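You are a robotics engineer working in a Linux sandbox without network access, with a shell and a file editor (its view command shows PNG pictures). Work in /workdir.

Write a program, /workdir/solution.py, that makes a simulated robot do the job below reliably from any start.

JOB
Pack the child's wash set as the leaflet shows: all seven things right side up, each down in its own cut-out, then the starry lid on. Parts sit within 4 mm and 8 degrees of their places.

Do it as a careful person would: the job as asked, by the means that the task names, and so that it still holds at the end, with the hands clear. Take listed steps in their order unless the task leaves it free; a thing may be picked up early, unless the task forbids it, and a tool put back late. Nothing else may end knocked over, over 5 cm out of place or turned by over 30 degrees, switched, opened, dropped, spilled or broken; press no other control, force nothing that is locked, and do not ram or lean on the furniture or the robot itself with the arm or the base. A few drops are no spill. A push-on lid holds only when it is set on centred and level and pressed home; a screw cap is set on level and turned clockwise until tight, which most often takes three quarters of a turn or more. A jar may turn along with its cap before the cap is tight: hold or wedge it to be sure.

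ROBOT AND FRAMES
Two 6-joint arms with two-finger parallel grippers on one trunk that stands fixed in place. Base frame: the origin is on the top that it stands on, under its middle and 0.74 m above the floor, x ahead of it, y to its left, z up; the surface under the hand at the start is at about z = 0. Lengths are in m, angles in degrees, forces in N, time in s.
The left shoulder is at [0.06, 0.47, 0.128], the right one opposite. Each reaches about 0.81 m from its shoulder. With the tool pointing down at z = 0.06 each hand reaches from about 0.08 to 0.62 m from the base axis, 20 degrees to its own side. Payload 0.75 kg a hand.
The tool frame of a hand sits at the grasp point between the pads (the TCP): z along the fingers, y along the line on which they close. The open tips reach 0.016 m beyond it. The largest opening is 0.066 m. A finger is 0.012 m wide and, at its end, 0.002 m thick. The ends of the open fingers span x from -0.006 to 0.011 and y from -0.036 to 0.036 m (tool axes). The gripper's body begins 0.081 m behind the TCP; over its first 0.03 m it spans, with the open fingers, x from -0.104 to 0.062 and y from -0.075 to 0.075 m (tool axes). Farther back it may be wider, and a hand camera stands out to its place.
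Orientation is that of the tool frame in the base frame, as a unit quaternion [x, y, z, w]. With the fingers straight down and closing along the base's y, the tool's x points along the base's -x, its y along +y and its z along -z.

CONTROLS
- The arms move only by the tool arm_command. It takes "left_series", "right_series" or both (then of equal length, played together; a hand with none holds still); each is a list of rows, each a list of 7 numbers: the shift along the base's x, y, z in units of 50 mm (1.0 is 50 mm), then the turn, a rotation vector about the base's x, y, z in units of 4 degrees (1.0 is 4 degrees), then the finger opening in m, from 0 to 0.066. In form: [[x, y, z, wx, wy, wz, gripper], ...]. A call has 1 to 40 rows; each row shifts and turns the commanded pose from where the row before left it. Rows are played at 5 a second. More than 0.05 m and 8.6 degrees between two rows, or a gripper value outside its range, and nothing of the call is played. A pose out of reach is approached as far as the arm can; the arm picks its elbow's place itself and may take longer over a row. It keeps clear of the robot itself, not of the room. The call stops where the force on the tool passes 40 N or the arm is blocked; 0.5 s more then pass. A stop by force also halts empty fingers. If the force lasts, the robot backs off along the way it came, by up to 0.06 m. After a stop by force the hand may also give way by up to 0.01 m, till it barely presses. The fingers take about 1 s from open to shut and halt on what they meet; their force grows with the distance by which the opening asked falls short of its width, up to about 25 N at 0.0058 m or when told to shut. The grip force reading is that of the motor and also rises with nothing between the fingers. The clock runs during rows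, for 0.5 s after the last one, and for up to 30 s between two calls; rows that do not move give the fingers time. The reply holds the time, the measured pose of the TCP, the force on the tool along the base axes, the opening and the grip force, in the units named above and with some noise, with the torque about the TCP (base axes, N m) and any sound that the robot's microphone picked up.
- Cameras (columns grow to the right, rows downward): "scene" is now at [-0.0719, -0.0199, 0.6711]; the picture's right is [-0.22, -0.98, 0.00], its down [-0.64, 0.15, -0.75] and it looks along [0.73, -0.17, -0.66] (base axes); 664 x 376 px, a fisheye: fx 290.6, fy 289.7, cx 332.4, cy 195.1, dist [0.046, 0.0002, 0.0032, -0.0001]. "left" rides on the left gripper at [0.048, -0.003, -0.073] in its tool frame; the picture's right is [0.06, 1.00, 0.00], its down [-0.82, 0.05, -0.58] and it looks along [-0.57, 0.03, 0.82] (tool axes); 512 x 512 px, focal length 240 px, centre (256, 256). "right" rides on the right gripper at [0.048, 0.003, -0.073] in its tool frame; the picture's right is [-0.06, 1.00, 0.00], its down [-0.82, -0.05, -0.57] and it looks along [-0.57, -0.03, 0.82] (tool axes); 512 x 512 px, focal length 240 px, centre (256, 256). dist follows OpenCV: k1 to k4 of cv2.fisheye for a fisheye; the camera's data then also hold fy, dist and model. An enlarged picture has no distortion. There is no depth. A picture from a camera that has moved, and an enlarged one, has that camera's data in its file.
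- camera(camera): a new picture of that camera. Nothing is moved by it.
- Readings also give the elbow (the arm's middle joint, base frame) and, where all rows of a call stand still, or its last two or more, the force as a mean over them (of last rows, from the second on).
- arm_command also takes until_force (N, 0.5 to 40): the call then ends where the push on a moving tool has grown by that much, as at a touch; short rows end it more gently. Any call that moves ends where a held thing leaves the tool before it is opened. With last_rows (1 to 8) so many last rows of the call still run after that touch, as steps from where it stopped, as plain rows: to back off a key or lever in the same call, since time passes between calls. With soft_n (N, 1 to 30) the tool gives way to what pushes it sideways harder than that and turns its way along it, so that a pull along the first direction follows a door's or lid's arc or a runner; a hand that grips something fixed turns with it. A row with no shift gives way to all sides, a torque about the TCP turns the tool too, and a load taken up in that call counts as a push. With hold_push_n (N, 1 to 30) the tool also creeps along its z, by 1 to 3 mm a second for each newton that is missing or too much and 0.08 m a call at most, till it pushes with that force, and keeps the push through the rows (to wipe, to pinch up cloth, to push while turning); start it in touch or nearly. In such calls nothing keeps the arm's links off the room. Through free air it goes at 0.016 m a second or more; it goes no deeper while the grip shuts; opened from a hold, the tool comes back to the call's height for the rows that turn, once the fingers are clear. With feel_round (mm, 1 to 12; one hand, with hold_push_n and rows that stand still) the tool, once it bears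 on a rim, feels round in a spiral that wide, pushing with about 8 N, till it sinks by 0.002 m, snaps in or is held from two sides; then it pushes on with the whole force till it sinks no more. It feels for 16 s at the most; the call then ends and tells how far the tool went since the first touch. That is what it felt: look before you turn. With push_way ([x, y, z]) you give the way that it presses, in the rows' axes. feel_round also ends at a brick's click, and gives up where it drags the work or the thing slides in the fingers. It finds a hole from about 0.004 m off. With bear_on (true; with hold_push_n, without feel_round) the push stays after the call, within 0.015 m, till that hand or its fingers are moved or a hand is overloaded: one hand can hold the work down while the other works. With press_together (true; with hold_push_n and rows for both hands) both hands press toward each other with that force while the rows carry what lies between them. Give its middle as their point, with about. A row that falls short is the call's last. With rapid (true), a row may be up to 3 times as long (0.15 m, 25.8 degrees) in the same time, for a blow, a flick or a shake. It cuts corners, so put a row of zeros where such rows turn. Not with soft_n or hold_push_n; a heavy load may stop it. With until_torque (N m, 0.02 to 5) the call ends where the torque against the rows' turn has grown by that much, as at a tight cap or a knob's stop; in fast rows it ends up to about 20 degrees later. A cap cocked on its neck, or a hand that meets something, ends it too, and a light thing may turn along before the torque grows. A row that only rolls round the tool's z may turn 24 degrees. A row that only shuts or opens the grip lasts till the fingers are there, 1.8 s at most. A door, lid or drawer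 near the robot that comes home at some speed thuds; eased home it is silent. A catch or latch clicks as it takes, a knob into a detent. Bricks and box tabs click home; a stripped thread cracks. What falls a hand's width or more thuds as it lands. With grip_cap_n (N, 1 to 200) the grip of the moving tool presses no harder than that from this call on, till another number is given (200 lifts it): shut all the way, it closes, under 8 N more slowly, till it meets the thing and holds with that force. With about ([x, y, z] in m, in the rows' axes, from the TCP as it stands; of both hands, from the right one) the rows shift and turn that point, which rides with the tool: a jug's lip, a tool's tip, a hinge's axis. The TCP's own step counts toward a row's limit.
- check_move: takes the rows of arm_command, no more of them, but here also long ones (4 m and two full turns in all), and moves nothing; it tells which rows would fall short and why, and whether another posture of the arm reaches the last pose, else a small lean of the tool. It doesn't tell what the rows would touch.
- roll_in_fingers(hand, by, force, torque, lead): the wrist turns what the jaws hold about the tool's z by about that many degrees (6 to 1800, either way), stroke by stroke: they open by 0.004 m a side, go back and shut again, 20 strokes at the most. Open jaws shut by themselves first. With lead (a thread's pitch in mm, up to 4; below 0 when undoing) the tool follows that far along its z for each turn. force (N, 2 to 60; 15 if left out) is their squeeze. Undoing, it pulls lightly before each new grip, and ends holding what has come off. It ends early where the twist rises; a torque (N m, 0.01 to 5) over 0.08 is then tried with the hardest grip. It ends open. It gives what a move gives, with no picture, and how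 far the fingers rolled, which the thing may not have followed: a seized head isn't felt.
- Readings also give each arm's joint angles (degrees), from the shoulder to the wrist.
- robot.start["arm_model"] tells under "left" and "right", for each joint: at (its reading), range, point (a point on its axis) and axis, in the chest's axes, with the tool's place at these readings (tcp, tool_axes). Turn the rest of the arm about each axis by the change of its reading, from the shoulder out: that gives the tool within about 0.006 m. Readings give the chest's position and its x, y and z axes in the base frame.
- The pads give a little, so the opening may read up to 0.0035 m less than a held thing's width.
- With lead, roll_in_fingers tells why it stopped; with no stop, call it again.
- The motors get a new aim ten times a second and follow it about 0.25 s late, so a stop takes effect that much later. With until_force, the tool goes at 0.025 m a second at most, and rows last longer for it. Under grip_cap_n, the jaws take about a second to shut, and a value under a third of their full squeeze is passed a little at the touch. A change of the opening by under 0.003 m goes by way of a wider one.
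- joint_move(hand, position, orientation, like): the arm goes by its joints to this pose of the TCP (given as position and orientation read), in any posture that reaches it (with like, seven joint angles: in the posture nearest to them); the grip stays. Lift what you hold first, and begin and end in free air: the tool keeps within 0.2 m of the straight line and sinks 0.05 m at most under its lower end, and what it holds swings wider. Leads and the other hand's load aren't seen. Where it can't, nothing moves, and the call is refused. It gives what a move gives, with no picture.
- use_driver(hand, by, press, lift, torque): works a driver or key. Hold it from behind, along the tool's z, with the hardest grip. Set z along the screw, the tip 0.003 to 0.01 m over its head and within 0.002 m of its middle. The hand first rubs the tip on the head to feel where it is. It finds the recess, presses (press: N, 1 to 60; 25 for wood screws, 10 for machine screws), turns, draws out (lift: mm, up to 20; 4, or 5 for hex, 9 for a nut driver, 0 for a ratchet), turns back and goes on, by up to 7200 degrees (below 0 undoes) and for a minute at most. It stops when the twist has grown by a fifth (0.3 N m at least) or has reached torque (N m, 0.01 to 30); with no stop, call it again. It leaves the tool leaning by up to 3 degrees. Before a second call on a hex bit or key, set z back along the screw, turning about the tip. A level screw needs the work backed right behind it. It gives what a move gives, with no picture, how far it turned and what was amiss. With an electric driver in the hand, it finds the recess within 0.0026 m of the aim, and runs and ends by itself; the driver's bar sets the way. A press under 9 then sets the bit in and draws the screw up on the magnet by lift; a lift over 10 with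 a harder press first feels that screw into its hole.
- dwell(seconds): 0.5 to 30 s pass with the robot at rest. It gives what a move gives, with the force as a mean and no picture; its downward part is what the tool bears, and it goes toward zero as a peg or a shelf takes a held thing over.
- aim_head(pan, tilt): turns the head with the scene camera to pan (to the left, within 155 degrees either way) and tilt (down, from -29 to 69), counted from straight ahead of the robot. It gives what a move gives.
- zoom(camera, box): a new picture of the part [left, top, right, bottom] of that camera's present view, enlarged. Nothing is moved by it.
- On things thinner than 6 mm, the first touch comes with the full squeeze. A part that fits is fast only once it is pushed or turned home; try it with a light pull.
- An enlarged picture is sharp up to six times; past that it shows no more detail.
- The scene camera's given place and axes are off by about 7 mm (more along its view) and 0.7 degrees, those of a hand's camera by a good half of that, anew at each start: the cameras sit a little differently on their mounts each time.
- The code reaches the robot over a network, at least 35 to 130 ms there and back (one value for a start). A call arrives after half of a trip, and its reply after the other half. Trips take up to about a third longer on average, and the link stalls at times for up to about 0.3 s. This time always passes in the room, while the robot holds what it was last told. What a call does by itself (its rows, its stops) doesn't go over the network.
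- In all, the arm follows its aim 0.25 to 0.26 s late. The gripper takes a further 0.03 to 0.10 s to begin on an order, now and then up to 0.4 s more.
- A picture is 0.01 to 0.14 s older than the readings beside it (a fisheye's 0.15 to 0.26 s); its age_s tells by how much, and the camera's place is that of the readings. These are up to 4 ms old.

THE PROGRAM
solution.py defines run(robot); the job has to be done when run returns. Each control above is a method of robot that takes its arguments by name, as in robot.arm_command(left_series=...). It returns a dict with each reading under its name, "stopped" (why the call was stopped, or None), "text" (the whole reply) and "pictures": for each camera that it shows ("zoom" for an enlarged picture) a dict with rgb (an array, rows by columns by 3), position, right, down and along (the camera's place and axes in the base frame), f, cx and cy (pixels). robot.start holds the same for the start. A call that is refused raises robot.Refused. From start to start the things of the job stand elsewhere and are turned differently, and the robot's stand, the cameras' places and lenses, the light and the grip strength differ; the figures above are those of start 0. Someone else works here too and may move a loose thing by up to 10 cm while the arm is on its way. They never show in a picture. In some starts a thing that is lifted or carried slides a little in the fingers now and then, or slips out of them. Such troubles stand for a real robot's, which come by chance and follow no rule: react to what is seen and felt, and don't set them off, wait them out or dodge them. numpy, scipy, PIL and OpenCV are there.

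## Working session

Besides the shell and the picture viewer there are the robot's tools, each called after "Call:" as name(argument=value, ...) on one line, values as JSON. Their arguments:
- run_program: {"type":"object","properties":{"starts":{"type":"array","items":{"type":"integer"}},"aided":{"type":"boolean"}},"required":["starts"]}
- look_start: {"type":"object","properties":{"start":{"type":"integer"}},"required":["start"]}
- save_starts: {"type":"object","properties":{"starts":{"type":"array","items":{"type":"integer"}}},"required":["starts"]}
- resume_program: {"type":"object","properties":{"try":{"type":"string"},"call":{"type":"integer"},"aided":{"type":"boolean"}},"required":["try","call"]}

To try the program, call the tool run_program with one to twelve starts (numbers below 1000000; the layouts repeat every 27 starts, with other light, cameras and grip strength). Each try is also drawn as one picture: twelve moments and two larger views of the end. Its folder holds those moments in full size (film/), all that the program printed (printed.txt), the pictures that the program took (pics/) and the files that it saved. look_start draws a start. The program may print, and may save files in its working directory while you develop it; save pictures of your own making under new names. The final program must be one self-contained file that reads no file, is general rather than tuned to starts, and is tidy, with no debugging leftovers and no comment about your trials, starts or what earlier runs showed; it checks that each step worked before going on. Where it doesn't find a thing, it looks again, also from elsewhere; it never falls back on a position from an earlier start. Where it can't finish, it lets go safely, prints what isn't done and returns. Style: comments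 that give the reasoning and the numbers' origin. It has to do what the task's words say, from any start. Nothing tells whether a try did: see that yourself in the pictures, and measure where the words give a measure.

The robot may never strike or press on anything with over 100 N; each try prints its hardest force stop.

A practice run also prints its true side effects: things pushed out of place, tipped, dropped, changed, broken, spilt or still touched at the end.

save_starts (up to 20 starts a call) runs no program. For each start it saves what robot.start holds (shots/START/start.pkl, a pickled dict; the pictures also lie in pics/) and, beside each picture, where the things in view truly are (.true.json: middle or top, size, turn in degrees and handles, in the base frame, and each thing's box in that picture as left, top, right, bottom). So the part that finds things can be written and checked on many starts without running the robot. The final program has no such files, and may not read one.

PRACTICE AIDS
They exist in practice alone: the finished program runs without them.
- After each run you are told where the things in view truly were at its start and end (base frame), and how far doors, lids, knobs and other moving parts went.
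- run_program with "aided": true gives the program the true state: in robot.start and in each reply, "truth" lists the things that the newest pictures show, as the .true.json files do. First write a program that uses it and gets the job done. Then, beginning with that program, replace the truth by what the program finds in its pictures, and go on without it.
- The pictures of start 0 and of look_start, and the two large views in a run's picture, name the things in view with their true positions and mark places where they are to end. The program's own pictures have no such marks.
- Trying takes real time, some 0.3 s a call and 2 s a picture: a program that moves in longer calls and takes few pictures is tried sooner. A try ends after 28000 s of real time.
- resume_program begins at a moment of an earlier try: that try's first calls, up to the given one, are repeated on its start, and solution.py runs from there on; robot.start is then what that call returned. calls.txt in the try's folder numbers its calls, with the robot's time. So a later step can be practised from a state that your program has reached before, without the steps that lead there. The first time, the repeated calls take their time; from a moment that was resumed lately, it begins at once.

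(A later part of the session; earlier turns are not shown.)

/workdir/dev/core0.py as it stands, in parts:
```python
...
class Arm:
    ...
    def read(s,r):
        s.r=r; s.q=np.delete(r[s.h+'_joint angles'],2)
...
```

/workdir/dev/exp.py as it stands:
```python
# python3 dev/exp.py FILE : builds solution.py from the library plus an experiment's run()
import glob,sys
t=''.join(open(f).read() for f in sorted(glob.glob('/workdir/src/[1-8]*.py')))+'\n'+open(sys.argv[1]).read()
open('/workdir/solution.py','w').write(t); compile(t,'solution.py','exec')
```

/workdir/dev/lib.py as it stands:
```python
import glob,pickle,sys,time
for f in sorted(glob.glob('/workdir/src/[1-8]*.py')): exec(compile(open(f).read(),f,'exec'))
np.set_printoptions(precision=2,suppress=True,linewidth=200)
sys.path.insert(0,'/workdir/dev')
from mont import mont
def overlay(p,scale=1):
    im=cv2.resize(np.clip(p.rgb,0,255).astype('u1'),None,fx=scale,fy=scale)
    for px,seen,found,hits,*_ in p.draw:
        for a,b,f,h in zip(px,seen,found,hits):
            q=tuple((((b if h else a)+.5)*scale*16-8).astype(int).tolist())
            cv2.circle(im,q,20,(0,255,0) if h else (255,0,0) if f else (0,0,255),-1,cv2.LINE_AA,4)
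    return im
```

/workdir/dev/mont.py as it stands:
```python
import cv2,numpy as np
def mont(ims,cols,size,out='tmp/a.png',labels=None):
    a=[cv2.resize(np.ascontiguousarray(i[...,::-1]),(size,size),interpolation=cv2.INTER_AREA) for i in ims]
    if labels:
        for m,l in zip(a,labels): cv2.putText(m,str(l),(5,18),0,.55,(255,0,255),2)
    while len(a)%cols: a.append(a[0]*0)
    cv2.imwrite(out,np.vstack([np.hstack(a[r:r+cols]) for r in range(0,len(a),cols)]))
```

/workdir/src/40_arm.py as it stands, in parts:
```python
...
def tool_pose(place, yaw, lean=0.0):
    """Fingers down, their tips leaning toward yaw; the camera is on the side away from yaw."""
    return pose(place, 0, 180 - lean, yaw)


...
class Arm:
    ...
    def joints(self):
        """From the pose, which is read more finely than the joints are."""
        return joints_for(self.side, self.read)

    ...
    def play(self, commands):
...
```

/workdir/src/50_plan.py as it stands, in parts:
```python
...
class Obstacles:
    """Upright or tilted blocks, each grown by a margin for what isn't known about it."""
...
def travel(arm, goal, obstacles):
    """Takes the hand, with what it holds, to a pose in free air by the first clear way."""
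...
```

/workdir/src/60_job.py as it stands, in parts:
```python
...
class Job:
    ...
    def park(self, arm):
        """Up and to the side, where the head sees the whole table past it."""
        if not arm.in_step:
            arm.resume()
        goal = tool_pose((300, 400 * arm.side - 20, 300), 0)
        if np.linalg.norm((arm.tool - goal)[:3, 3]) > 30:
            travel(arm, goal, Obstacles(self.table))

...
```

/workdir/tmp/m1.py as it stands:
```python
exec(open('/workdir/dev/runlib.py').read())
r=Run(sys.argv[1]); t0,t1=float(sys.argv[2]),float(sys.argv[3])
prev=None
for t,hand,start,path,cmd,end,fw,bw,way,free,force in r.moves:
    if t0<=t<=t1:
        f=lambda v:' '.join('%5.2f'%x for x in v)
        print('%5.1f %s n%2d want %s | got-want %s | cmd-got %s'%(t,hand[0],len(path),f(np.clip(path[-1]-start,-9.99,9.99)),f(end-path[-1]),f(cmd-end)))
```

```bash
cd /workdir; L(){ grep -v -E "settle|search" runs/$1/log.txt | cut -c1-150; }; echo == 11; grep -E "search tooth|edges|error" runs/011_start11/log.txt | head -4; L 011_start11 | sed -n 5,16p; echo == 9; L 011_start9 | grep -B22 -A6 "end of its reach" | head -40; echo == 7; L 011_start7 | grep -A24 "MOVE shampoo" | head -42; echo == 8;  L 011_start8 | grep -B8 "lid seat"; echo == 10;  L 011_start10 | grep -B8 "lid seat"; echo == 1; L 011_start1 | grep -B6 -A3 "left the tool"
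```

```text
== 11
   8.4 edges {'left': np.float64(572.0), 'far': np.float64(777.0), 'right': np.float64(623.0)} correction [1.4 -3.9 5.2 -0.5 -0.1 0.1]
   8.4 search toothbrush carton 0.62 0.67 129 [626.1 215.6 -0.2] 3.82
   8.4 search tooth gel carton 0.65 0.88 135 [341.2 339.4 0.4] -100.02
  21.2    error [6.6 13.6 -3.8] [2.5 1.4 -0.9]
   8.4 leaflet [524.1 -119.0 -3.0] 0.75
   8.4 leaflet [517.1 -115.5 -3.0] 0.76
   8.4 edges {'left': np.float64(572.0), 'far': np.float64(777.0), 'right': np.float64(623.0)} correction [1.4 -3.9 5.2 -0.5 -0.1 0.1]
   8.4 travel left [245.4 54.0 200.0] via None gap 36.53 of 8 rows 16
  21.2 level left 0.76 0.80 583
  21.2    error [6.6 13.6 -3.8] [2.5 1.4 -0.9]
  21.2 MOVE toothbrush carton left 1.09 True lean 8.00 opening 40
  21.2 travel left [604.5 214.2 93.9] via None gap 22.43 of 8 rows 17
  26.6 sight toothbrush carton 0.66 0.42 80 [8.3 7.0 -1.8 -0.1 -1.8 -0.2]
  26.6 SETBACK the toothbrush carton isn't where it was
  26.6 travel left [300.0 380.0 300.0] via None gap 32.81 of 8 rows 15
  30.9 MOVE toothbrush carton left 1.10 True lean 8.00 opening 40
== 9
 341.0   lined 1.40 [1.2 0.4 -1.0 -1.1 -0.4 -0.4]
 346.2 held shampoo 0.92 97 [-0.0 -0.0 -0.0 -0.0 0.0 0.0] sd [0.2 0.1 0.1 0.3 0.1 0.1] 39.10
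 346.2 box 0.91 110 [0.0 0.3 0.3 -0.0 -0.0 -0.0] sd [0.3 0.2 0.1 0.1 0.1 0.1]
 346.2   lined 2.80 [-0.6 2.8 -2.1 -0.4 -0.1 -0.1]
 348.4 held shampoo 0.93 98 [-0.0 0.0 0.0 0.0 -0.0 -0.0] sd [0.2 0.1 0.1 0.3 0.1 0.1] 39.10
 348.4 box 0.95 126 [-0.3 -0.1 0.2 0.1 0.0 -0.0] sd [0.1 0.2 0.1 0.1 0.1 0.1]
 348.4   lined 1.37 [1.0 1.3 -1.0 -0.7 -1.1 -0.1]
 353.4 held shampoo 0.93 98 [0.0 -0.0 -0.0 -0.0 -0.0 -0.0] sd [0.1 0.1 0.1 0.3 0.1 0.1] 39.10
 353.4 box 0.95 123 [-0.0 0.1 -0.1 0.0 0.0 0.0] sd [0.2 0.2 0.1 0.1 0.1 0.1]
 353.4   lined 1.55 [0.7 1.5 -0.9 -0.8 -1.4 -0.1]
 359.5 held shampoo 0.93 98 [0.1 0.0 0.0 -0.0 -0.3 0.0] sd [0.2 0.1 0.1 0.3 0.1 0.1] 39.10
 359.5 box 0.95 125 [0.0 0.1 -0.1 -0.0 -0.0 0.4] sd [0.2 0.3 0.1 0.1 0.1 0.2]
 359.5   lined 3.96 [3.8 -0.4 7.2 -1.8 -1.4 -0.3]
 365.7 held shampoo 0.94 99 [-0.1 0.0 -0.0 0.0 0.0 -0.0] sd [0.1 0.1 0.1 0.3 0.1 0.1] 39.10
 365.7 box 0.86 112 [0.2 -0.2 0.3 -0.1 0.0 0.1] sd [0.2 0.3 0.1 0.1 0.1 0.2]
 365.7   lined 1.04 [1.0 -0.7 1.3 -0.4 -0.3 -0.2]
 370.8 held shampoo 0.95 100 [-0.0 -0.0 0.0 -0.0 0.0 -0.0] sd [0.1 0.1 0.1 0.3 0.1 0.1] 39.10
 370.8 box 0.89 114 [-0.1 0.8 -0.2 -0.1 -0.1 -0.2] sd [0.1 0.2 0.1 0.1 0.1 0.1]
 370.8   lined 0.53 [0.5 0.2 -2.2 0.0 -0.1 0.2]
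 372.4 held shampoo 0.96 101 [-0.2 0.1 -0.0 0.1 0.2 0.0] sd [0.2 0.1 0.1 0.3 0.1 0.1] 39.10
 372.4 box 0.91 113 [0.5 0.4 0.1 0.0 0.0 -0.1] sd [0.2 0.2 0.1 0.1 0.1 0.1]
 372.4   lowered 1.26 [0.1 -0.6 1.1 0.1 0.1 -0.1] [-8.1, 9.2, 0.9]
 373.8 SETBACK the left arm is at the end of its reach
 374.7 travel left [300.0 380.0 300.0] via None gap -25.77 of -27.86 rows 30
 381.5 MOVE shampoo left 0.32 True lean 8.00 opening 58
 381.5 travel left [375.9 58.4 93.9] via None gap 26.99 of 8 rows 16
 388.8 sight shampoo None
 388.8 SETBACK the shampoo isn't where it was
 388.8 travel left [300.0 380.0 300.0] via None gap 35.30 of 8 rows 16
== 7
 169.7 MOVE shampoo left 0.10 True lean 0.00 opening 58
 169.7 travel left [265.5 216.2 93.0] via None gap 50.17 of 8 rows 11
 175.0 sight shampoo 0.81 0.88 121 [-2.5 -1.6 -1.2 0.4 0.6 -0.4]
 177.8 track shampoo 0.89 122 [-0.1 0.4 1.0 -0.3 -0.1 -0.1]
 179.1 track shampoo 0.89 122 [-0.1 -0.0 0.7 -0.2 -0.1 -0.1]
 180.6 gripped shampoo 39.10 [0.1 0.5 0.4 -0.1 -0.2 0.1]
 182.3 held shampoo 0.87 103 [0.3 -0.1 0.6 -0.2 -0.3 -0.0] sd [0.1 0.1 0.1 0.3 0.2 0.1] 39.10
 182.3 travel left [333.6 -5.9 92.0] via None gap 16.00 of 8 rows 10
 185.3 held shampoo 0.89 100 [0.2 -0.2 0.2 -0.3 -0.3 -0.1] sd [0.1 0.2 0.2 0.4 0.2 0.1] 39.10
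 185.3 box sight 0.00 0.91 162 [-0.3 -1.9 0.9 -0.4 0.6 -0.0]
 190.7 held shampoo 0.88 98 [-0.2 0.1 -0.2 0.2 0.2 0.0] sd [0.1 0.1 0.1 0.4 0.2 0.1] 39.10
 190.7 box 0.85 139 [0.1 0.2 0.1 0.0 -0.0 -0.1] sd [0.1 0.1 0.1 0.1 0.0 0.1]
 190.7   lined 0.76 [-0.1 -0.6 2.7 -0.7 -0.5 0.2]
 195.7 held shampoo 0.88 99 [-0.0 0.0 -0.0 0.0 0.0 0.0] sd [0.1 0.1 0.1 0.4 0.2 0.1] 39.10
 195.7 box 0.84 138 [-0.2 -0.1 -0.1 0.0 -0.0 -0.0] sd [0.1 0.1 0.1 0.1 0.0 0.1]
 195.7   lined 0.57 [0.5 -0.0 -0.2 -1.1 -0.7 0.1]
 197.5 held shampoo 0.89 101 [-0.3 -0.0 -0.1 -0.0 1.2 0.1] sd [0.1 0.1 0.1 0.4 0.2 0.1] 39.10
 197.5 box 0.83 132 [0.4 0.1 -0.1 -0.0 0.0 -0.0] sd [0.1 0.1 0.1 0.1 0.0 0.1]
 197.5   lowered 8.55 [-2.1 0.4 7.7 -1.6 0.3 0.4] [-7.0, 12.5, 5.4]
 198.8 held shampoo 0.89 101 [-0.0 0.0 -0.0 0.0 0.1 0.0] sd [0.1 0.1 0.1 0.4 0.2 0.1] 39.10
 198.8 box 0.84 139 [-0.1 -0.1 -0.0 0.1 0.0 -0.0] sd [0.1 0.1 0.1 0.1 0.0 0.1]
 204.8 held shampoo 0.90 102 [0.0 0.0 0.0 0.1 -0.0 -0.0] sd [0.1 0.1 0.1 0.4 0.2 0.1] 39.10
 204.8 box 0.85 137 [0.1 -0.0 -0.1 -0.0 -0.1 -0.0] sd [0.1 0.1 0.1 0.1 0.0 0.1]
 204.8   lined 1.13 [0.4 -1.1 -0.7 -0.1 0.1 0.0]
 209.9 held shampoo 0.90 102 [-0.0 0.0 -0.0 0.0 0.0 -0.0] sd [0.1 0.1 0.1 0.4 0.2 0.1] 39.10
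--
 300.3 MOVE shampoo left 0.09 True lean 0.00 opening 58
 300.3 travel left [264.5 216.1 93.0] via None gap 50.12 of 8 rows 11
 305.5 sight shampoo 0.80 0.89 122 [-2.5 -1.8 -0.6 0.7 0.4 -0.4]
 309.3 track shampoo 0.89 122 [-0.1 0.6 0.3 -0.6 0.1 -0.1]
 310.5 track shampoo 0.89 122 [0.2 0.0 0.7 -0.1 -0.2 -0.1]
 312.0 gripped shampoo 39.20 [0.2 1.1 -0.4 -0.2 -0.1 -0.2]
 313.8 held shampoo 0.88 106 [0.2 -0.0 0.8 0.0 -0.3 0.1] sd [0.1 0.1 0.1 0.3 0.2 0.1] 39.20
 313.8 travel left [332.2 -6.7 92.7] via None gap 15.75 of 8 rows 10
 316.6 held shampoo 0.90 102 [0.1 -0.0 0.1 -0.1 -0.2 -0.0] sd [0.1 0.2 0.2 0.5 0.2 0.1] 39.20
 316.6 box sight 0.00 0.90 175 [-2.1 -2.7 0.9 -0.4 0.6 -0.0]
 321.5 held shampoo 0.89 102 [-0.0 0.0 -0.1 -0.0 -0.0 0.0] sd [0.1 0.1 0.1 0.4 0.2 0.1] 39.20
 321.5 box 0.86 143 [0.4 0.5 -0.2 -0.1 -0.0 -0.1] sd [0.1 0.1 0.1 0.1 0.0 0.1]
 321.5   lined 0.66 [0.6 -0.6 3.5 -0.8 -1.4 0.0]
 327.4 held shampoo 0.90 106 [0.6 0.0 -2.2 0.0 -2.5 0.3] sd [0.1 0.2 0.1 0.4 0.2 0.1] 39.20
 327.4 box 0.85 142 [0.2 -0.1 0.2 0.1 0.1 0.0] sd [0.1 0.1 0.1 0.1 0.0 0.1]
 327.4   lined 1.47 [1.3 -0.9 -2.4 -1.8 -3.0 0.4]
== 8
 468.7   lined 0.85 [0.8 -0.3 0.5 0.1 0.2 0.0]
 474.4 lid 0.98 142 [-0.0 -0.1 0.3 -0.1 0.1 0.1] box 1.00 61 [-0.0 -0.0 0.0 0.0 -0.0 -0.0]
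 474.4   lined 1.85 [-1.8 0.4 -0.3 0.1 -0.1 0.0]
 476.6 lid 0.98 144 [-0.3 0.1 -0.3 0.0 0.1 -0.1] box 1.00 62 [-0.0 -0.0 0.0 0.0 -0.0 -0.0]
 476.6   lined 0.15 [-0.1 0.1 -0.2 0.0 -0.8 -0.0]
 478.9 lid 0.98 135 [0.1 -0.2 -0.3 -0.1 0.4 0.1] box 0.98 53 [0.0 -0.3 0.0 0.0 0.0 0.1]
 478.9   lowered 4.40 [3.1 -0.2 2.4 -0.0 0.8 -0.1] [-5.8, -14.8, 2.0]
 484.4 travel right [300.0 -420.0 300.0] via None gap 15.65 of 8 rows 24
 490.1 lid seat 0.47 0.00 [6.4 4.4 3.5 -3.5 0.0 0.0]
== 10
 577.0   lined 1.04 [1.0 0.4 4.0 0.3 -0.2 -0.0]
 582.4 lid 0.99 173 [-0.2 0.4 -0.7 -0.2 0.1 -0.0] box 0.94 47 [0.0 0.0 -0.0 0.0 -0.0 -0.0]
 582.4   lined 2.98 [2.6 1.7 -0.4 0.7 -0.8 -0.2]
 588.8 lid 0.98 166 [0.7 -0.3 0.1 -0.0 0.0 -0.1] box 0.94 46 [0.2 0.1 -0.0 0.0 -0.0 0.0]
 588.8   lined 0.53 [0.5 -0.4 -1.2 0.3 -0.5 -0.0]
 591.0 lid 0.81 173 [-0.7 -0.1 0.1 -0.4 0.5 -0.1] box 1.00 45 [-0.0 0.1 -0.0 0.0 -0.0 0.0]
 591.0   lowered 8.52 [0.6 1.3 4.5 -1.0 0.9 -0.0] [-8.9, -11.2, 1.5]
 595.3 travel right [300.0 -420.0 300.0] via None gap 18.44 of 8 rows 18
 599.7 lid seat 0.56 1.00 [5.0 -1.5 -5.6 0.4 -0.9 0.4]
== 1
 285.4 sight cream tin 0.84 0.92 33 [1.3 0.9 0.7 -0.4 -0.5 0.4]
 289.6 track cream tin 0.89 32 [-0.2 0.6 0.0 -0.2 -0.6 0.1]
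 291.0 track cream tin 0.94 34 [0.0 0.3 0.2 0.0 0.1 0.0]
 292.7 gripped cream tin 46.10 [-1.0 0.9 -0.1 0.3 0.3 0.2]
 294.5 held cream tin 0.92 23 [0.5 -0.3 1.4 0.0 0.0 -0.0] sd [0.3 0.2 0.3 0.4 0.6 2.0] 46.10
 294.5 travel left [302.0 -78.5 92.6] via None gap 15.30 of 8 rows 12
 297.5 SETBACK the left arm was stopped: stopped in row 11 (left hand): the held thing left the tool; the commanded pose is now the measured one
 301.1 travel left [300.0 380.0 300.0] via None gap 35.92 of 8 rows 19
 305.8 SETBACK I can't see the cream tin
 305.8 SETBACK I can't see the cream tin
```

```bash
cd /workdir; python3 tmp/m1.py 011_start9 346 375; grep -E "settle" runs/011_start9/log.txt | awk '$1>346 && $1<375'; python3 tmp/m1.py 011_start7 185 199
```

```text
346.2 l n 1 want  0.04  0.01  0.07  0.00  0.00  0.27 | got-want -0.01  0.06  0.29 -0.02  0.28 -0.03 | cmd-got  0.50 -1.66 -0.24  0.16 -0.26  0.40
347.4 l n 1 want  0.16  0.08 -0.70  0.00  0.00  0.23 | got-want  0.14  0.31 -0.23 -0.17 -0.06  0.20 | cmd-got  0.36 -0.91 -1.04  0.31  0.08  0.18
348.4 l n 1 want -0.07 -0.35  0.29  0.00  0.00 -0.14 | got-want  0.06 -0.03  0.18 -0.10 -0.16  0.08 | cmd-got -0.22 -2.58 -0.30  0.24  0.19 -0.26
349.6 l n 1 want  0.18 -0.08 -0.06  0.00  0.00  0.27 | got-want -0.09 -0.18 -0.26  0.20 -0.22 -0.05 | cmd-got  0.49 -2.40 -0.88 -0.05  0.25  0.35
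350.5 l n 1 want -0.00  0.03  0.58  0.00  0.00 -0.10 | got-want -0.03  0.03  0.05 -0.03 -0.16 -0.15 | cmd-got  0.13 -0.82 -0.26  0.18  0.18 -0.17
351.5 l n 1 want  0.04 -0.15  0.16  0.00  0.00  0.12 | got-want  0.18  0.25 -0.26 -0.07  0.27  0.24 | cmd-got  0.28 -2.72  0.02  0.21 -0.24  0.09
352.4 l n 1 want -0.15 -0.06 -0.10  0.00  0.00 -0.14 | got-want -0.00 -0.17 -0.19 -0.06 -0.09 -0.09 | cmd-got -0.28 -2.47 -0.73  0.21  0.11 -0.19
353.4 l n 1 want  0.02  0.10  0.30  0.00  0.00  0.10 | got-want -0.01 -0.20  0.51 -0.00 -0.24 -0.08 | cmd-got  0.35 -0.63 -0.55  0.15  0.26  0.32
354.6 l n 1 want -0.21  2.29 -4.33  1.13  3.05  0.61 | got-want -0.06 -0.89  1.69 -0.05 -0.68 -0.17 | cmd-got -0.22  0.20 -2.55  0.42  1.03  0.56
355.5 l n 1 want  0.06  0.37 -0.72  0.00  0.00 -0.00 | got-want -0.10  0.08  0.43 -0.02 -0.47 -0.00 | cmd-got  0.50 -0.17 -1.74  0.18  0.62  0.12
356.5 l n 1 want  0.09 -0.43  0.24  0.00  0.00 -0.12 | got-want  0.04  0.42 -0.48  0.06  0.19 -0.15 | cmd-got  0.43 -2.81 -0.06  0.09 -0.04 -0.08
357.4 l n 1 want -0.06 -0.28  0.22  0.00  0.00  0.17 | got-want -0.03  0.01 -0.53 -0.02  0.28  0.31 | cmd-got -0.21 -2.91  0.33  0.17 -0.13  0.15
358.4 l n 1 want  0.04  0.19  0.14  0.00  0.00 -0.22 | got-want  0.06  0.49  0.38 -0.02  0.15 -0.17 | cmd-got  0.39 -0.63 -0.22  0.18 -0.01 -0.03
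359.5 l n 2 want -0.04 -0.39 -0.58  0.00  0.00  0.23 | got-want -0.17 -0.70 -0.23  0.05 -0.14 -0.09 | cmd-got -0.06 -2.27 -1.30  0.10  0.29  0.44
360.7 l n 1 want  0.36  2.86 -3.88  0.08  2.95  1.60 | got-want -0.01  0.94 -1.55  0.20  0.92  0.14 | cmd-got  0.45 -1.32  0.18  0.18 -0.36  0.25
361.6 l n 1 want -0.03 -0.20  0.17  0.00  0.00  0.06 | got-want  0.05  0.14  0.20  0.14  0.25  0.09 | cmd-got -0.15 -2.75 -0.18 -0.02 -0.22 -0.05
362.8 l n 1 want -0.09  0.06 -0.57  0.00  0.00 -0.07 | got-want -0.07  0.12 -0.01  0.03 -0.17  0.06 | cmd-got -0.07 -1.13 -0.94  0.09  0.20  0.10
363.8 l n 1 want  0.05 -0.26  0.27  0.00  0.00 -0.13 | got-want  0.11 -0.84  1.42 -0.03 -0.76 -0.01 | cmd-got  0.34 -1.88 -1.54  0.15  0.79 -0.13
364.7 l n 1 want -0.12  0.23 -0.27  0.00  0.00 -0.21 | got-want  0.10 -0.41  0.54 -0.01 -0.81 -0.04 | cmd-got -0.20 -0.57 -1.57  0.13  0.84 -0.09
365.7 l n 1 want -0.12 -0.24  0.68  0.00  0.00 -0.20 | got-want  0.11  0.48 -1.31  0.02  0.55  0.19 | cmd-got -0.28 -2.55  0.67  0.10 -0.53 -0.30
366.9 l n 1 want  0.03 -0.01  0.33  0.00  0.00  0.24 | got-want  0.04 -0.02 -0.15  0.07 -0.06 -0.00 | cmd-got  0.32 -1.55 -0.04  0.05  0.09  0.34
367.9 l n 1 want -0.07 -0.03  0.25  0.00  0.00 -0.04 | got-want -0.16  0.29 -0.68 -0.01  0.35  0.11 | cmd-got -0.17 -2.70  0.59  0.13 -0.32 -0.08
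368.8 l n 1 want  0.18 -0.02  0.16  0.00  0.00  0.00 | got-want -0.11 -0.69  1.53  0.03 -0.90 -0.16 | cmd-got  0.46 -1.92 -1.17  0.09  0.92  0.14
369.8 l n 1 want  0.07 -0.01 -0.20  0.00  0.00 -0.12 | got-want  0.08  0.38 -0.88 -0.05  0.09 -0.35 | cmd-got  0.35 -1.79 -0.41  0.17 -0.07 -0.03
370.8 l n 1 want -0.05 -0.31  0.74  0.00  0.00  0.39 | got-want  0.09  0.00  0.39 -0.08 -0.22  0.09 | cmd-got -0.31 -2.13 -0.38  0.20  0.25  0.27
372.4 l n 3 want  0.09  1.68 -0.90  0.00  0.00 -0.14 | got-want  0.07 -0.67  0.91  0.11 -0.81 -0.23 | cmd-got  0.29 -0.03 -1.80  0.00  0.84  0.04
 346.2    settle [0.5 -2.7 2.2 0.1]
 347.4    settle [0.3 0.7 2.0 -0.1]
 348.4    settle [0.2 0.1 0.7 -0.1]
 348.4    settle [-1.1 -1.2 1.0 0.1]
 349.6    settle [-1.5 1.7 -2.7 -0.1]
 350.5    settle [-0.5 0.1 0.7 0.1]
 351.5    settle [1.4 0.4 1.0 0.0]
 352.4    settle [-1.1 0.9 -2.2 0.1]
 354.6    settle [0.9 -1.8 -0.4 -0.1]
 355.5    settle [-0.7 -0.5 3.0 -0.2]
 356.5    settle [0.3 0.6 1.6 0.2]
 357.4    settle [-0.9 0.4 -2.4 -0.2]
 358.4    settle [2.3 -2.0 5.9 0.2]
 360.7    settle [0.1 0.3 1.1 0.1]
 361.6    settle [1.9 -1.0 1.8 0.0]
 362.8    settle [-0.6 0.1 1.3 -0.2]
 363.8    settle [1.2 0.2 -1.0 -0.1]
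 364.7    settle [-0.4 2.1 -0.7 -0.1]
 365.7    settle [-1.0 0.8 -1.2 0.2]
 366.9    settle [-0.0 1.0 -0.8 0.0]
 367.9    settle [-1.7 -0.6 -0.5 -0.2]
 368.8    settle [-0.0 -1.0 0.9 -0.2]
 369.8    settle [-0.9 1.9 -0.2 0.4]
185.3 l n10 want  9.91  9.99 -9.99 -0.46  9.99  9.99 | got-want -0.12  0.62  0.17 -0.01  0.12 -0.09 | cmd-got  0.13 -0.73 -0.86  0.04  0.05  0.19
186.8 l n 3 want  0.46  1.34  4.84 -1.14 -6.72  0.80 | got-want -0.26  0.12  0.08  0.29 -0.22 -0.08 | cmd-got  0.36 -0.67 -0.18 -0.29  0.08  0.21
187.8 l n 1 want  0.14 -0.23  0.12  0.00  0.00 -0.11 | got-want  0.13  0.24 -0.07 -0.01  0.20 -0.20 | cmd-got  0.15 -2.08 -0.09  0.08 -0.16 -0.21
188.8 l n 1 want -0.13 -0.14 -0.12  0.00  0.00  0.19 | got-want -0.34  0.12 -0.12  0.10  0.56 -0.13 | cmd-got -0.20 -2.29 -0.69 -0.02 -0.52  0.31
189.7 l n 1 want  0.30  0.18 -0.42  0.00  0.00  0.05 | got-want -0.12 -0.25  0.63  0.06 -0.23  0.02 | cmd-got  0.35 -0.39 -1.35  0.02  0.27 -0.04
190.7 l n 1 want  0.09  0.13 -0.41  0.00  0.00 -0.05 | got-want -0.01  0.17 -0.33  0.00  0.43 -0.00 | cmd-got  0.33 -0.64 -0.84  0.07 -0.39  0.07
191.8 l n 1 want  0.04  0.43 -0.26  0.00  0.00 -0.11 | got-want  0.04 -0.04  0.12 -0.01  0.10  0.17 | cmd-got  0.29 -0.55 -1.05  0.09 -0.06 -0.49
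192.8 l n 1 want -0.03  0.09 -0.22  0.00  0.00 -0.16 | got-want -0.04  0.19 -0.27 -0.01  0.19 -0.37 | cmd-got -0.25 -0.76 -0.75  0.09 -0.15 -0.19
193.8 l n 1 want  0.04 -0.09  0.09  0.00  0.00  0.37 | got-want -0.03 -0.09  0.05  0.01  0.05  0.10 | cmd-got  0.34 -2.18 -0.16  0.07 -0.01  0.31
194.8 l n 1 want  0.03  0.12 -0.10  0.00  0.00 -0.10 | got-want  0.06 -0.02 -0.10  0.05 -0.00 -0.28 | cmd-got  0.32 -0.66 -0.74  0.03  0.04 -0.14
195.7 l n 1 want -0.09  0.02  0.10  0.00  0.00  0.24 | got-want  0.09  0.08 -0.10 -0.10  0.11  0.24 | cmd-got -0.36 -0.75 -0.03  0.18 -0.07  0.15
197.5 l n 4 want -0.07  1.94 -0.79  0.00  0.00 -0.18 | got-want -0.09 -0.78 -0.20 -0.05  0.25  0.28 | cmd-got -0.33  0.06 -0.57  0.12 -0.21 -0.61
198.8 l n 2 want -0.00 -0.75  0.30  0.00  0.00  0.00 | got-want  0.03  0.09 -0.18 -0.04  0.28 -0.02 | cmd-got -0.07 -2.30  0.21  0.11 -0.24  0.00
```

```bash
cd /workdir; cat > tmp/e2.py <<'EOF'
def run(robot):
    job=Job(robot); rec=[]
    arm=job.arms[0]
    old=arm.take_readings; last={}
    def tr(reply): old(reply); last['r']={k:v for k,v in reply.items() if k not in('pictures','truth')}
    arm.take_readings=tr
    job.park(job.arms[1]); job.park(arm)
    travel(arm,tool_pose((378,58,100),-50,8),Obstacles(job.table))
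    def log(tag): rec.append((tag,CLOCK[0],arm.command.copy(),arm.joints.copy(),last['r']))
    log('arrive')
    for i in range(6): arm.play([arm.command]); log('rest')
    for j,st in ((2,.1),(1,.12),(4,.08),(0,.06)):
        for way,n in ((1,20),(-1,20)):
            for i in range(n):
                arm.play([arm.command+way*st*np.eye(6)[j]]); log('j%d'%j)
    pickle.dump(rec,open('rec.pkl','wb'))
EOF
python3 dev/exp.py tmp/e2.py
```

```text
(no output)
```

Call:
run_program(starts=[9], aided=true)

```text
start 9: the program ran to its end; ended at 139 s after 171 calls; force stops 0; side effects: none; picture: runs/012_start9/film.png
truly, at the start (base frame, m): wash set box middle [0.304, 0.032, 0.024], turned -4.0 degrees; toothbrush carton middle [0.49, 0.444, 0.011], turned 5.0 degrees; balm tin middle [0.204, 0.316, 0.011], turned -107.0 degrees; tooth gel carton middle [0.304, 0.476, 0.013], turned -15.0 degrees; travel shampoo middle [0.514, 0.078, 0.013], turned 101.0 degrees; honey soap carton middle [0.276, 0.268, 0.012], turned -170.0 degrees; cream tin middle [0.333, 0.344, 0.012], turned 175.0 degrees; bath boat middle [0.457, 0.221, 0.02], turned -128.0 degrees; starry lid middle [0.322, -0.32, 0.024], turned 140.0 degrees; wash set leaflet middle [0.656, -0.03, 0.133], turned -90.0 degrees
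truly, at the end (base frame, m): wash set box middle [0.316, -0.019, 0.024], turned -3.0 degrees; toothbrush carton middle [0.49, 0.444, 0.011], turned 5.0 degrees; balm tin middle [0.204, 0.316, 0.011], turned -107.0 degrees; tooth gel carton middle [0.304, 0.476, 0.013], turned -15.0 degrees; travel shampoo middle [0.514, 0.078, 0.013], turned 101.0 degrees; honey soap carton middle [0.276, 0.268, 0.012], turned -170.0 degrees; cream tin middle [0.333, 0.344, 0.012], turned 175.0 degrees; bath boat middle [0.457, 0.221, 0.02], turned -128.0 degrees; starry lid middle [0.322, -0.32, 0.024], turned 140.0 degrees; wash set leaflet middle [0.656, -0.03, 0.133], turned -90.0 degrees; centre column middle [0.23, -0.745, 0.052], turned -90.0 degrees
```

```bash
cd /workdir; cat > tmp/m3.py <<'EOF'
exec(open('/workdir/dev/lib.py').read())
np.set_printoptions(precision=2,suppress=True,linewidth=200,formatter={'float':lambda x:'%5.2f'%x})
rec=pickle.load(open(sorted(glob.glob('runs/*_start9/rec.pkl'))[-1],'rb'))
print(rec[0][4]['text']); print(rec[0][3])
q0=rec[0][3]; c0=rec[0][2]
for i,(tag,t,c,q,r) in enumerate(rec[:88]):
    jr=np.array(r['left_joint angles'])
    print('%-4s'%tag[:4],'c',(c-c0)[[1,2]],'q',(q-q0)[[0,1,2,3,4]],'jr',(jr-q0)[[1,2,4]],r['left_ft_force'])
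EOF
python3 tmp/m3.py
```

```text
time_s: 12.8
left_position: [0.376, 0.0589, 0.0925]
left_orientation: [0.424, 0.904, -0.026, 0.056]
left_ft_force: [-7.4, 8.5, -0.9]
left_torque: [0.12, 0.01, 0.06]
left_opening: 0.0661
left_grasp_force: 0.1
left_joint angles: [52.6, 30.0, 0.0, 73.0, -0.3, 69.9, 2.3]
left_elbow: [0.182, 0.3059, 0.3595]
right_position: [0.2976, -0.4207, 0.2988]
right_orientation: [-0.002, 1.0, 0.0, -0.003]
right_ft_force: [4.5, 2.6, 1.9]
right_torque: [-0.02, -0.11, -0.12]
right_opening: 0.066
right_grasp_force: 0.1
right_joint angles: [11.7, -20.3, 0.0, 97.1, 0.0, 103.6, 11.5]
right_elbow: [0.0156, -0.4822, 0.4303]
left joints allow a turn about the tool's z of: [170.0, -170.0]
chest position: [-0.0002, 0.0001, 0.1279]
chest axes: [[1.0, 0.0, 0.0], [0.0, 1.0, 0.0], [0.0, 0.0, 1.0]]
head pan, tilt: [-12.9, 68.8]
[52.57 29.91 73.07 -0.33 69.95  2.41]Traceback (most recent call last):
  File "/workdir/tmp/m3.py", line 8, in <module>
    print('%-4s'%tag[:4],'c',(c-c0)[[1,2]],'q',(q-q0)[[0,1,2,3,4]],'jr',(jr-q0)[[1,2,4]],r['left_ft_force'])
                                                                         ~~^~~
ValueError: operands could not be broadcast together with shapes (7,) (6,) 
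```

```bash
cd /workdir; sed -i "s/jr=np.array(r\['left_joint angles'\])/jr=np.array(r['left_joint angles'])[[0,1,3,4,5,6]]/; s/print(rec\[0\]\[4\]\['text'\]); //" tmp/m3.py; python3 tmp/m3.py
```

```text
[52.57 29.91 73.07 -0.33 69.95  2.41]
arri c [ 0.00  0.00] q [ 0.00  0.00  0.00  0.00  0.00] jr [ 0.09 -0.07 -0.05] [-7.4, 8.5, -0.9]
rest c [ 0.00  0.00] q [ 0.01 -0.05  0.04 -0.00 -0.26] jr [ 0.09 -0.07 -0.25] [-4.1, 7.2, -0.6]
rest c [ 0.00  0.00] q [ 0.01 -0.03  0.02 -0.00 -0.25] jr [ 0.09 -0.07 -0.25] [-4.3, 5.1, -0.2]
rest c [ 0.00  0.00] q [ 0.02 -0.01 -0.01 -0.00 -0.24] jr [ 0.09 -0.07 -0.25] [-4.7, 6.2, 0.7]
rest c [ 0.00  0.00] q [ 0.03  0.00 -0.04 -0.01 -0.22] jr [ 0.09 -0.07 -0.25] [-3.9, 5.6, 0.3]
rest c [ 0.00  0.00] q [ 0.03  0.02 -0.07 -0.01 -0.21] jr [ 0.09 -0.17 -0.25] [-4.8, 4.6, 0.2]
rest c [ 0.00  0.00] q [ 0.03  0.02 -0.07 -0.01 -0.21] jr [ 0.09 -0.17 -0.25] [-3.2, 4.9, 1.1]
j2   c [ 0.00  0.10] q [ 0.04  0.03 -0.09 -0.01 -0.20] jr [ 0.09 -0.17 -0.25] [-3.1, 4.7, 1.1]
j2   c [ 0.00  0.20] q [ 0.05 -0.04  0.11 -0.01 -0.59] jr [ 0.09 -0.17 -0.45] [0.9, -1.7, 2.3]
j2   c [ 0.00  0.30] q [ 0.02  0.09  0.11  0.16 -0.67] jr [ 0.09  0.03 -0.75] [3.6, -3.7, 2.6]
j2   c [ 0.00  0.40] q [ 0.05  0.07  0.12  0.00 -0.19] jr [ 0.09  0.03 -0.25] [-3.1, 3.5, 1.2]
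j2   c [ 0.00  0.50] q [ 0.03  0.04  0.19  0.07 -0.38] jr [ 0.19  0.13 -0.35] [2.1, -1.5, 2.2]
j2   c [ 0.00  0.60] q [ 0.03  0.04  0.25  0.06 -0.45] jr [ 0.19  0.13 -0.45] [2.6, -3.1, 3.5]
j2   c [ 0.00  0.70] q [ 0.06  0.05  0.27  0.01 -0.06] jr [ 0.19  0.13 -0.05] [-3.2, 5.9, 0.7]
j2   c [ 0.00  0.80] q [ 0.05  0.04  0.31  0.01 -0.09] jr [ 0.19  0.13 -0.05] [1.3, 0.3, 2.1]
j2   c [ 0.00  0.90] q [ 0.02  0.12  0.18  0.13 -0.11] jr [ 0.19  0.23 -0.15] [1.5, -2.0, 3.0]
j2   c [ 0.00  1.00] q [ 0.04  0.06  0.33  0.07 -0.30] jr [ 0.19  0.23 -0.25] [2.4, -3.3, 2.7]
j2   c [ 0.00  1.10] q [ 0.06  0.02  0.62  0.01 -0.39] jr [ 0.19  0.43 -0.25] [2.3, -1.0, 1.6]
j2   c [ 0.00  1.20] q [ 0.05  0.06  0.59  0.07 -0.30] jr [ 0.19  0.43 -0.25] [1.5, -0.3, 2.0]
j2   c [ 0.00  1.30] q [ 0.06  0.03  0.91  0.07 -0.59] jr [ 0.19  0.73 -0.45] [2.1, -3.2, 2.3]
j2   c [ 0.00  1.40] q [ 0.06  0.09  0.84  0.07 -0.32] jr [ 0.19  0.73 -0.25] [-0.5, 0.6, 2.0]
j2   c [ 0.00  1.50] q [ 0.07  0.11  0.82  0.07 -0.32] jr [ 0.19  0.73 -0.35] [0.6, -1.4, 2.7]
j2   c [ 0.00  1.60] q [ 0.06  0.02  1.45  0.13 -0.75] jr [ 0.19  1.23 -0.55] [2.2, -3.2, 2.4]
j2   c [ 0.00  1.70] q [ 0.05  0.13  1.27  0.14 -0.18] jr [ 0.19  1.23 -0.25] [-1.5, 1.5, 1.3]
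j2   c [ 0.00  1.80] q [ 0.07  0.10  1.40  0.08 -0.37] jr [ 0.19  1.33 -0.35] [3.4, -1.8, 2.5]
j2   c [ 0.00  1.90] q [ 0.08  0.11  1.68  0.13 -0.57] jr [ 0.19  1.53 -0.45] [2.4, -2.6, 3.3]
j2   c [ 0.00  2.00] q [ 0.05  0.04  2.05  0.14 -0.87] jr [ 0.19  1.83 -0.65] [3.1, -4.1, 2.3]
j2   c [ 0.00  1.90] q [ 0.07  0.16  1.87  0.09 -0.65] jr [ 0.19  1.83 -0.65] [1.2, -0.3, 0.9]
j2   c [ 0.00  1.80] q [ 0.06  0.11  1.97  0.20 -0.50] jr [ 0.19  1.83 -0.45] [-2.6, 3.5, -0.8]
j2   c [ 0.00  1.70] q [ 0.09  0.10  1.99  0.09 -0.45] jr [ 0.19  1.83 -0.35] [-4.7, 5.0, -1.0]
j2   c [ 0.00  1.60] q [ 0.10  0.13  1.61  0.09 -0.10] jr [ 0.19  1.53 -0.05] [-6.9, 9.0, -0.7]
j2   c [ 0.00  1.50] q [ 0.10  0.15  1.54  0.09 -0.05] jr [ 0.29  1.43 -0.05] [-5.7, 7.9, -1.1]
j2   c [ 0.00  1.40] q [ 0.11  0.12  1.63  0.07 -0.62] jr [ 0.29  1.43 -0.45] [0.7, -1.3, 0.2]
j2   c [ 0.00  1.30] q [ 0.12  0.14  1.56  0.08 -0.57] jr [ 0.29  1.43 -0.55] [-1.5, 2.3, 0.1]
j2   c [ 0.00  1.20] q [ 0.13  0.14  1.56  0.07 -0.58] jr [ 0.29  1.43 -0.45] [-4.2, 5.0, -1.7]
j2   c [ 0.00  1.10] q [ 0.13  0.10  1.58  0.08 -0.56] jr [ 0.29  1.33 -0.35] [-6.0, 6.4, -2.2]
j2   c [ 0.00  1.00] q [ 0.13  0.11  1.21  0.08 -0.19] jr [ 0.29  1.03 -0.05] [-5.6, 8.4, -1.4]
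j2   c [ 0.00  0.90] q [ 0.13  0.13  1.09  0.08 -0.09] jr [ 0.29  0.93 -0.05] [-3.5, 4.7, -0.2]
j2   c [ 0.00  0.80] q [ 0.10  0.15  1.03  0.23 -0.52] jr [ 0.29  0.93 -0.45] [-3.8, 5.5, -0.8]
j2   c [ 0.00  0.70] q [ 0.13  0.14  1.03  0.18 -0.36] jr [ 0.29  0.83 -0.25] [-5.7, 6.6, -1.8]
j2   c [ 0.00  0.60] q [ 0.13  0.23  0.65  0.18 -0.06] jr [ 0.29  0.63 -0.15] [-5.6, 6.9, -2.5]
j2   c [ 0.00  0.50] q [ 0.11  0.15  0.50  0.23  0.01] jr [ 0.29  0.23  0.15] [-6.6, 8.2, -1.0]
j2   c [ 0.00  0.40] q [ 0.14  0.23  0.30  0.17 -0.23] jr [ 0.29  0.23 -0.25] [0.6, -0.7, 0.9]
j2   c [ 0.00  0.30] q [ 0.15  0.25  0.28  0.17 -0.22] jr [ 0.29  0.23 -0.25] [-2.1, 1.5, -0.1]
j2   c [ 0.00  0.20] q [ 0.13  0.22  0.32  0.22 -0.14] jr [ 0.29  0.23 -0.05] [-5.8, 6.2, -1.8]
j2   c [ 0.00  0.10] q [ 0.12  0.23  0.23  0.22 -0.05] jr [ 0.29  0.13 -0.05] [-3.9, 7.1, -2.4]
j2   c [ 0.00  0.00] q [ 0.14  0.26 -0.40  0.11  0.34] jr [ 0.39 -0.47  0.35] [-3.8, 5.4, 0.1]
j1   c [ 0.12  0.00] q [ 0.13  0.18 -0.23  0.05 -0.11] jr [ 0.39 -0.47  0.05] [-3.1, 4.8, 0.6]
j1   c [ 0.24  0.00] q [ 0.13  0.28 -0.40  0.05 -0.04] jr [ 0.39 -0.47 -0.05] [-1.2, 2.1, 1.9]
j1   c [ 0.36  0.00] q [ 0.12  0.28 -0.37  0.05 -0.32] jr [ 0.39 -0.47 -0.25] [-1.5, 2.8, 2.6]
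j1   c [ 0.48  0.00] q [ 0.14  0.53 -0.41  0.06 -0.02] jr [ 0.59 -0.47 -0.05] [-4.7, 5.8, -0.3]
j1   c [ 0.60  0.00] q [ 0.12  0.59 -0.43  0.12  0.04] jr [ 0.69 -0.47  0.05] [-2.8, 5.4, 0.4]
j1   c [ 0.72  0.00] q [ 0.14  0.67 -0.41  0.01 -0.26] jr [ 0.79 -0.47 -0.25] [-2.1, 2.8, 2.2]
j1   c [ 0.84  0.00] q [ 0.14  0.89 -0.43  0.07 -0.11] jr [ 0.99 -0.47 -0.05] [-4.1, 5.9, 1.2]
j1   c [ 0.96  0.00] q [ 0.13  0.94 -0.33  0.12 -0.16] jr [ 1.09 -0.47 -0.05] [-4.3, 6.5, 1.0]
j1   c [ 1.08  0.00] q [ 0.16  0.96 -0.30  0.06 -0.30] jr [ 1.09 -0.47 -0.15] [-3.0, 3.3, 1.3]
j1   c [ 1.20  0.00] q [ 0.12  1.37 -0.48  0.13  0.08] jr [ 1.39 -0.57  0.05] [-5.7, 8.2, -1.4]
j1   c [ 1.32  0.00] q [ 0.12  1.36 -0.38  0.13 -0.00] jr [ 1.49 -0.57  0.15] [-4.9, 5.9, 0.2]
j1   c [ 1.44  0.00] q [ 0.17  1.49 -0.47  0.07 -0.15] jr [ 1.59 -0.57 -0.05] [-3.2, 5.4, 1.4]
j1   c [ 1.56  0.00] q [ 0.17  1.52 -0.40  0.12 -0.40] jr [ 1.69 -0.57 -0.35] [-2.8, 2.9, 1.1]
j1   c [ 1.68  0.00] q [ 0.13  1.74 -0.42  0.13 -0.09] jr [ 1.89 -0.57 -0.05] [-3.5, 5.5, 0.5]
j1   c [ 1.80  0.00] q [ 0.13  1.75 -0.33  0.13 -0.20] jr [ 1.99 -0.57 -0.05] [-3.1, 4.2, 1.3]
j1   c [ 1.92  0.00] q [ 0.15  1.77 -0.30  0.08 -0.35] jr [ 1.99 -0.57 -0.15] [-2.4, 3.8, 0.9]
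j1   c [ 2.04  0.00] q [ 0.17  2.00 -0.34  0.03 -0.12] jr [ 2.19 -0.57  0.05] [-3.9, 6.2, 0.9]
j1   c [ 2.16  0.00] q [ 0.15  2.24 -0.52  0.03  0.07] jr [ 2.29 -0.57  0.05] [-4.0, 5.2, 0.6]
j1   c [ 2.28  0.00] q [ 0.17  2.28 -0.51 -0.03 -0.07] jr [ 2.39 -0.57 -0.05] [-2.3, 2.9, 1.7]
j1   c [ 2.40  0.00] q [ 0.16  2.41 -0.35  0.03 -0.52] jr [ 2.59 -0.57 -0.25] [-3.0, 3.9, 1.6]
j1   c [ 2.28  0.00] q [ 0.18  2.53 -0.31  0.03 -0.16] jr [ 2.69 -0.57  0.05] [-2.5, 2.4, -0.2]
j1   c [ 2.16  0.00] q [ 0.18  2.61 -0.45  0.04  0.15] jr [ 2.79 -0.67  0.25] [-3.7, 5.2, -0.8]
j1   c [ 2.04  0.00] q [ 0.15  2.61 -0.45 -0.02  0.04] jr [ 2.79 -0.67  0.15] [-0.6, 1.1, 0.8]
j1   c [ 1.92  0.00] q [ 0.20  2.62 -0.43 -0.14 -0.44] jr [ 2.79 -0.67 -0.25] [3.3, -4.0, 1.5]
j1   c [ 1.80  0.00] q [ 0.22  2.63 -0.43 -0.14 -0.45] jr [ 2.79 -0.67 -0.25] [1.3, -2.5, -0.7]
j1   c [ 1.68  0.00] q [ 0.20  2.59 -0.38 -0.08 -0.37] jr [ 2.69 -0.67 -0.15] [0.8, -2.7, -0.3]
j1   c [ 1.56  0.00] q [ 0.21  2.61 -0.48 -0.08 -0.03] jr [ 2.69 -0.67  0.05] [-1.1, 1.2, -2.9]
j1   c [ 1.44  0.00] q [ 0.22  2.62 -0.50 -0.13  0.14] jr [ 2.69 -0.67  0.15] [-0.4, 0.4, -1.8]
j1   c [ 1.32  0.00] q [ 0.15  2.61 -0.52 -0.01  0.12] jr [ 2.69 -0.67  0.15] [1.3, -0.5, -2.2]
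j1   c [ 1.20  0.00] q [ 0.15  2.64 -0.60  0.09 -0.15] jr [ 2.69 -0.67 -0.05] [4.1, -5.6, -2.8]
j1   c [ 1.08  0.00] q [ 0.19  2.62 -0.59  0.03 -0.23] jr [ 2.69 -0.67 -0.15] [4.9, -7.2, -3.6]
j1   c [ 0.96  0.00] q [ 0.19  2.60 -0.60  0.03  0.05] jr [ 2.69 -0.67  0.15] [2.8, -2.4, -3.7]
j1   c [ 0.84  0.00] q [ 0.22  2.57 -0.64 -0.02  0.27] jr [ 2.69 -0.67  0.25] [1.4, -3.0, -4.4]
j1   c [ 0.72  0.00] q [ 0.18  2.23 -0.49  0.02 -0.21] jr [ 2.39 -0.67 -0.05] [6.3, -7.0, -1.8]
j1   c [ 0.60  0.00] q [ 0.22  2.18 -0.53 -0.03  0.04] jr [ 2.29 -0.67  0.05] [3.9, -3.0, -3.0]
j1   c [ 0.48  0.00] q [ 0.22  2.17 -0.55 -0.03  0.07] jr [ 2.29 -0.67  0.15] [3.5, -3.7, -2.6]
j1   c [ 0.36  0.00] q [ 0.18  1.96 -0.60  0.13  0.13] jr [ 2.09 -0.67  0.15] [4.0, -5.8, -2.4]
j1   c [ 0.24  0.00] q [ 0.19  1.89 -0.52  0.13  0.12] jr [ 2.09 -0.67  0.15] [2.9, -4.2, -3.3]
j1   c [ 0.12  0.00] q [ 0.19  1.58 -0.57  0.12 -0.30] jr [ 1.69 -0.67 -0.25] [6.2, -9.0, -1.0]
j1   c [ 0.00  0.00] q [ 0.21  1.40 -0.61  0.11 -0.33] jr [ 1.49 -0.67 -0.35] [6.4, -9.8, -1.1]
j4   c [ 0.00  0.00] q [ 0.21  1.38 -0.59  0.11 -0.34] jr [ 1.49 -0.67 -0.35] [7.3, -10.4, -0.9]
```

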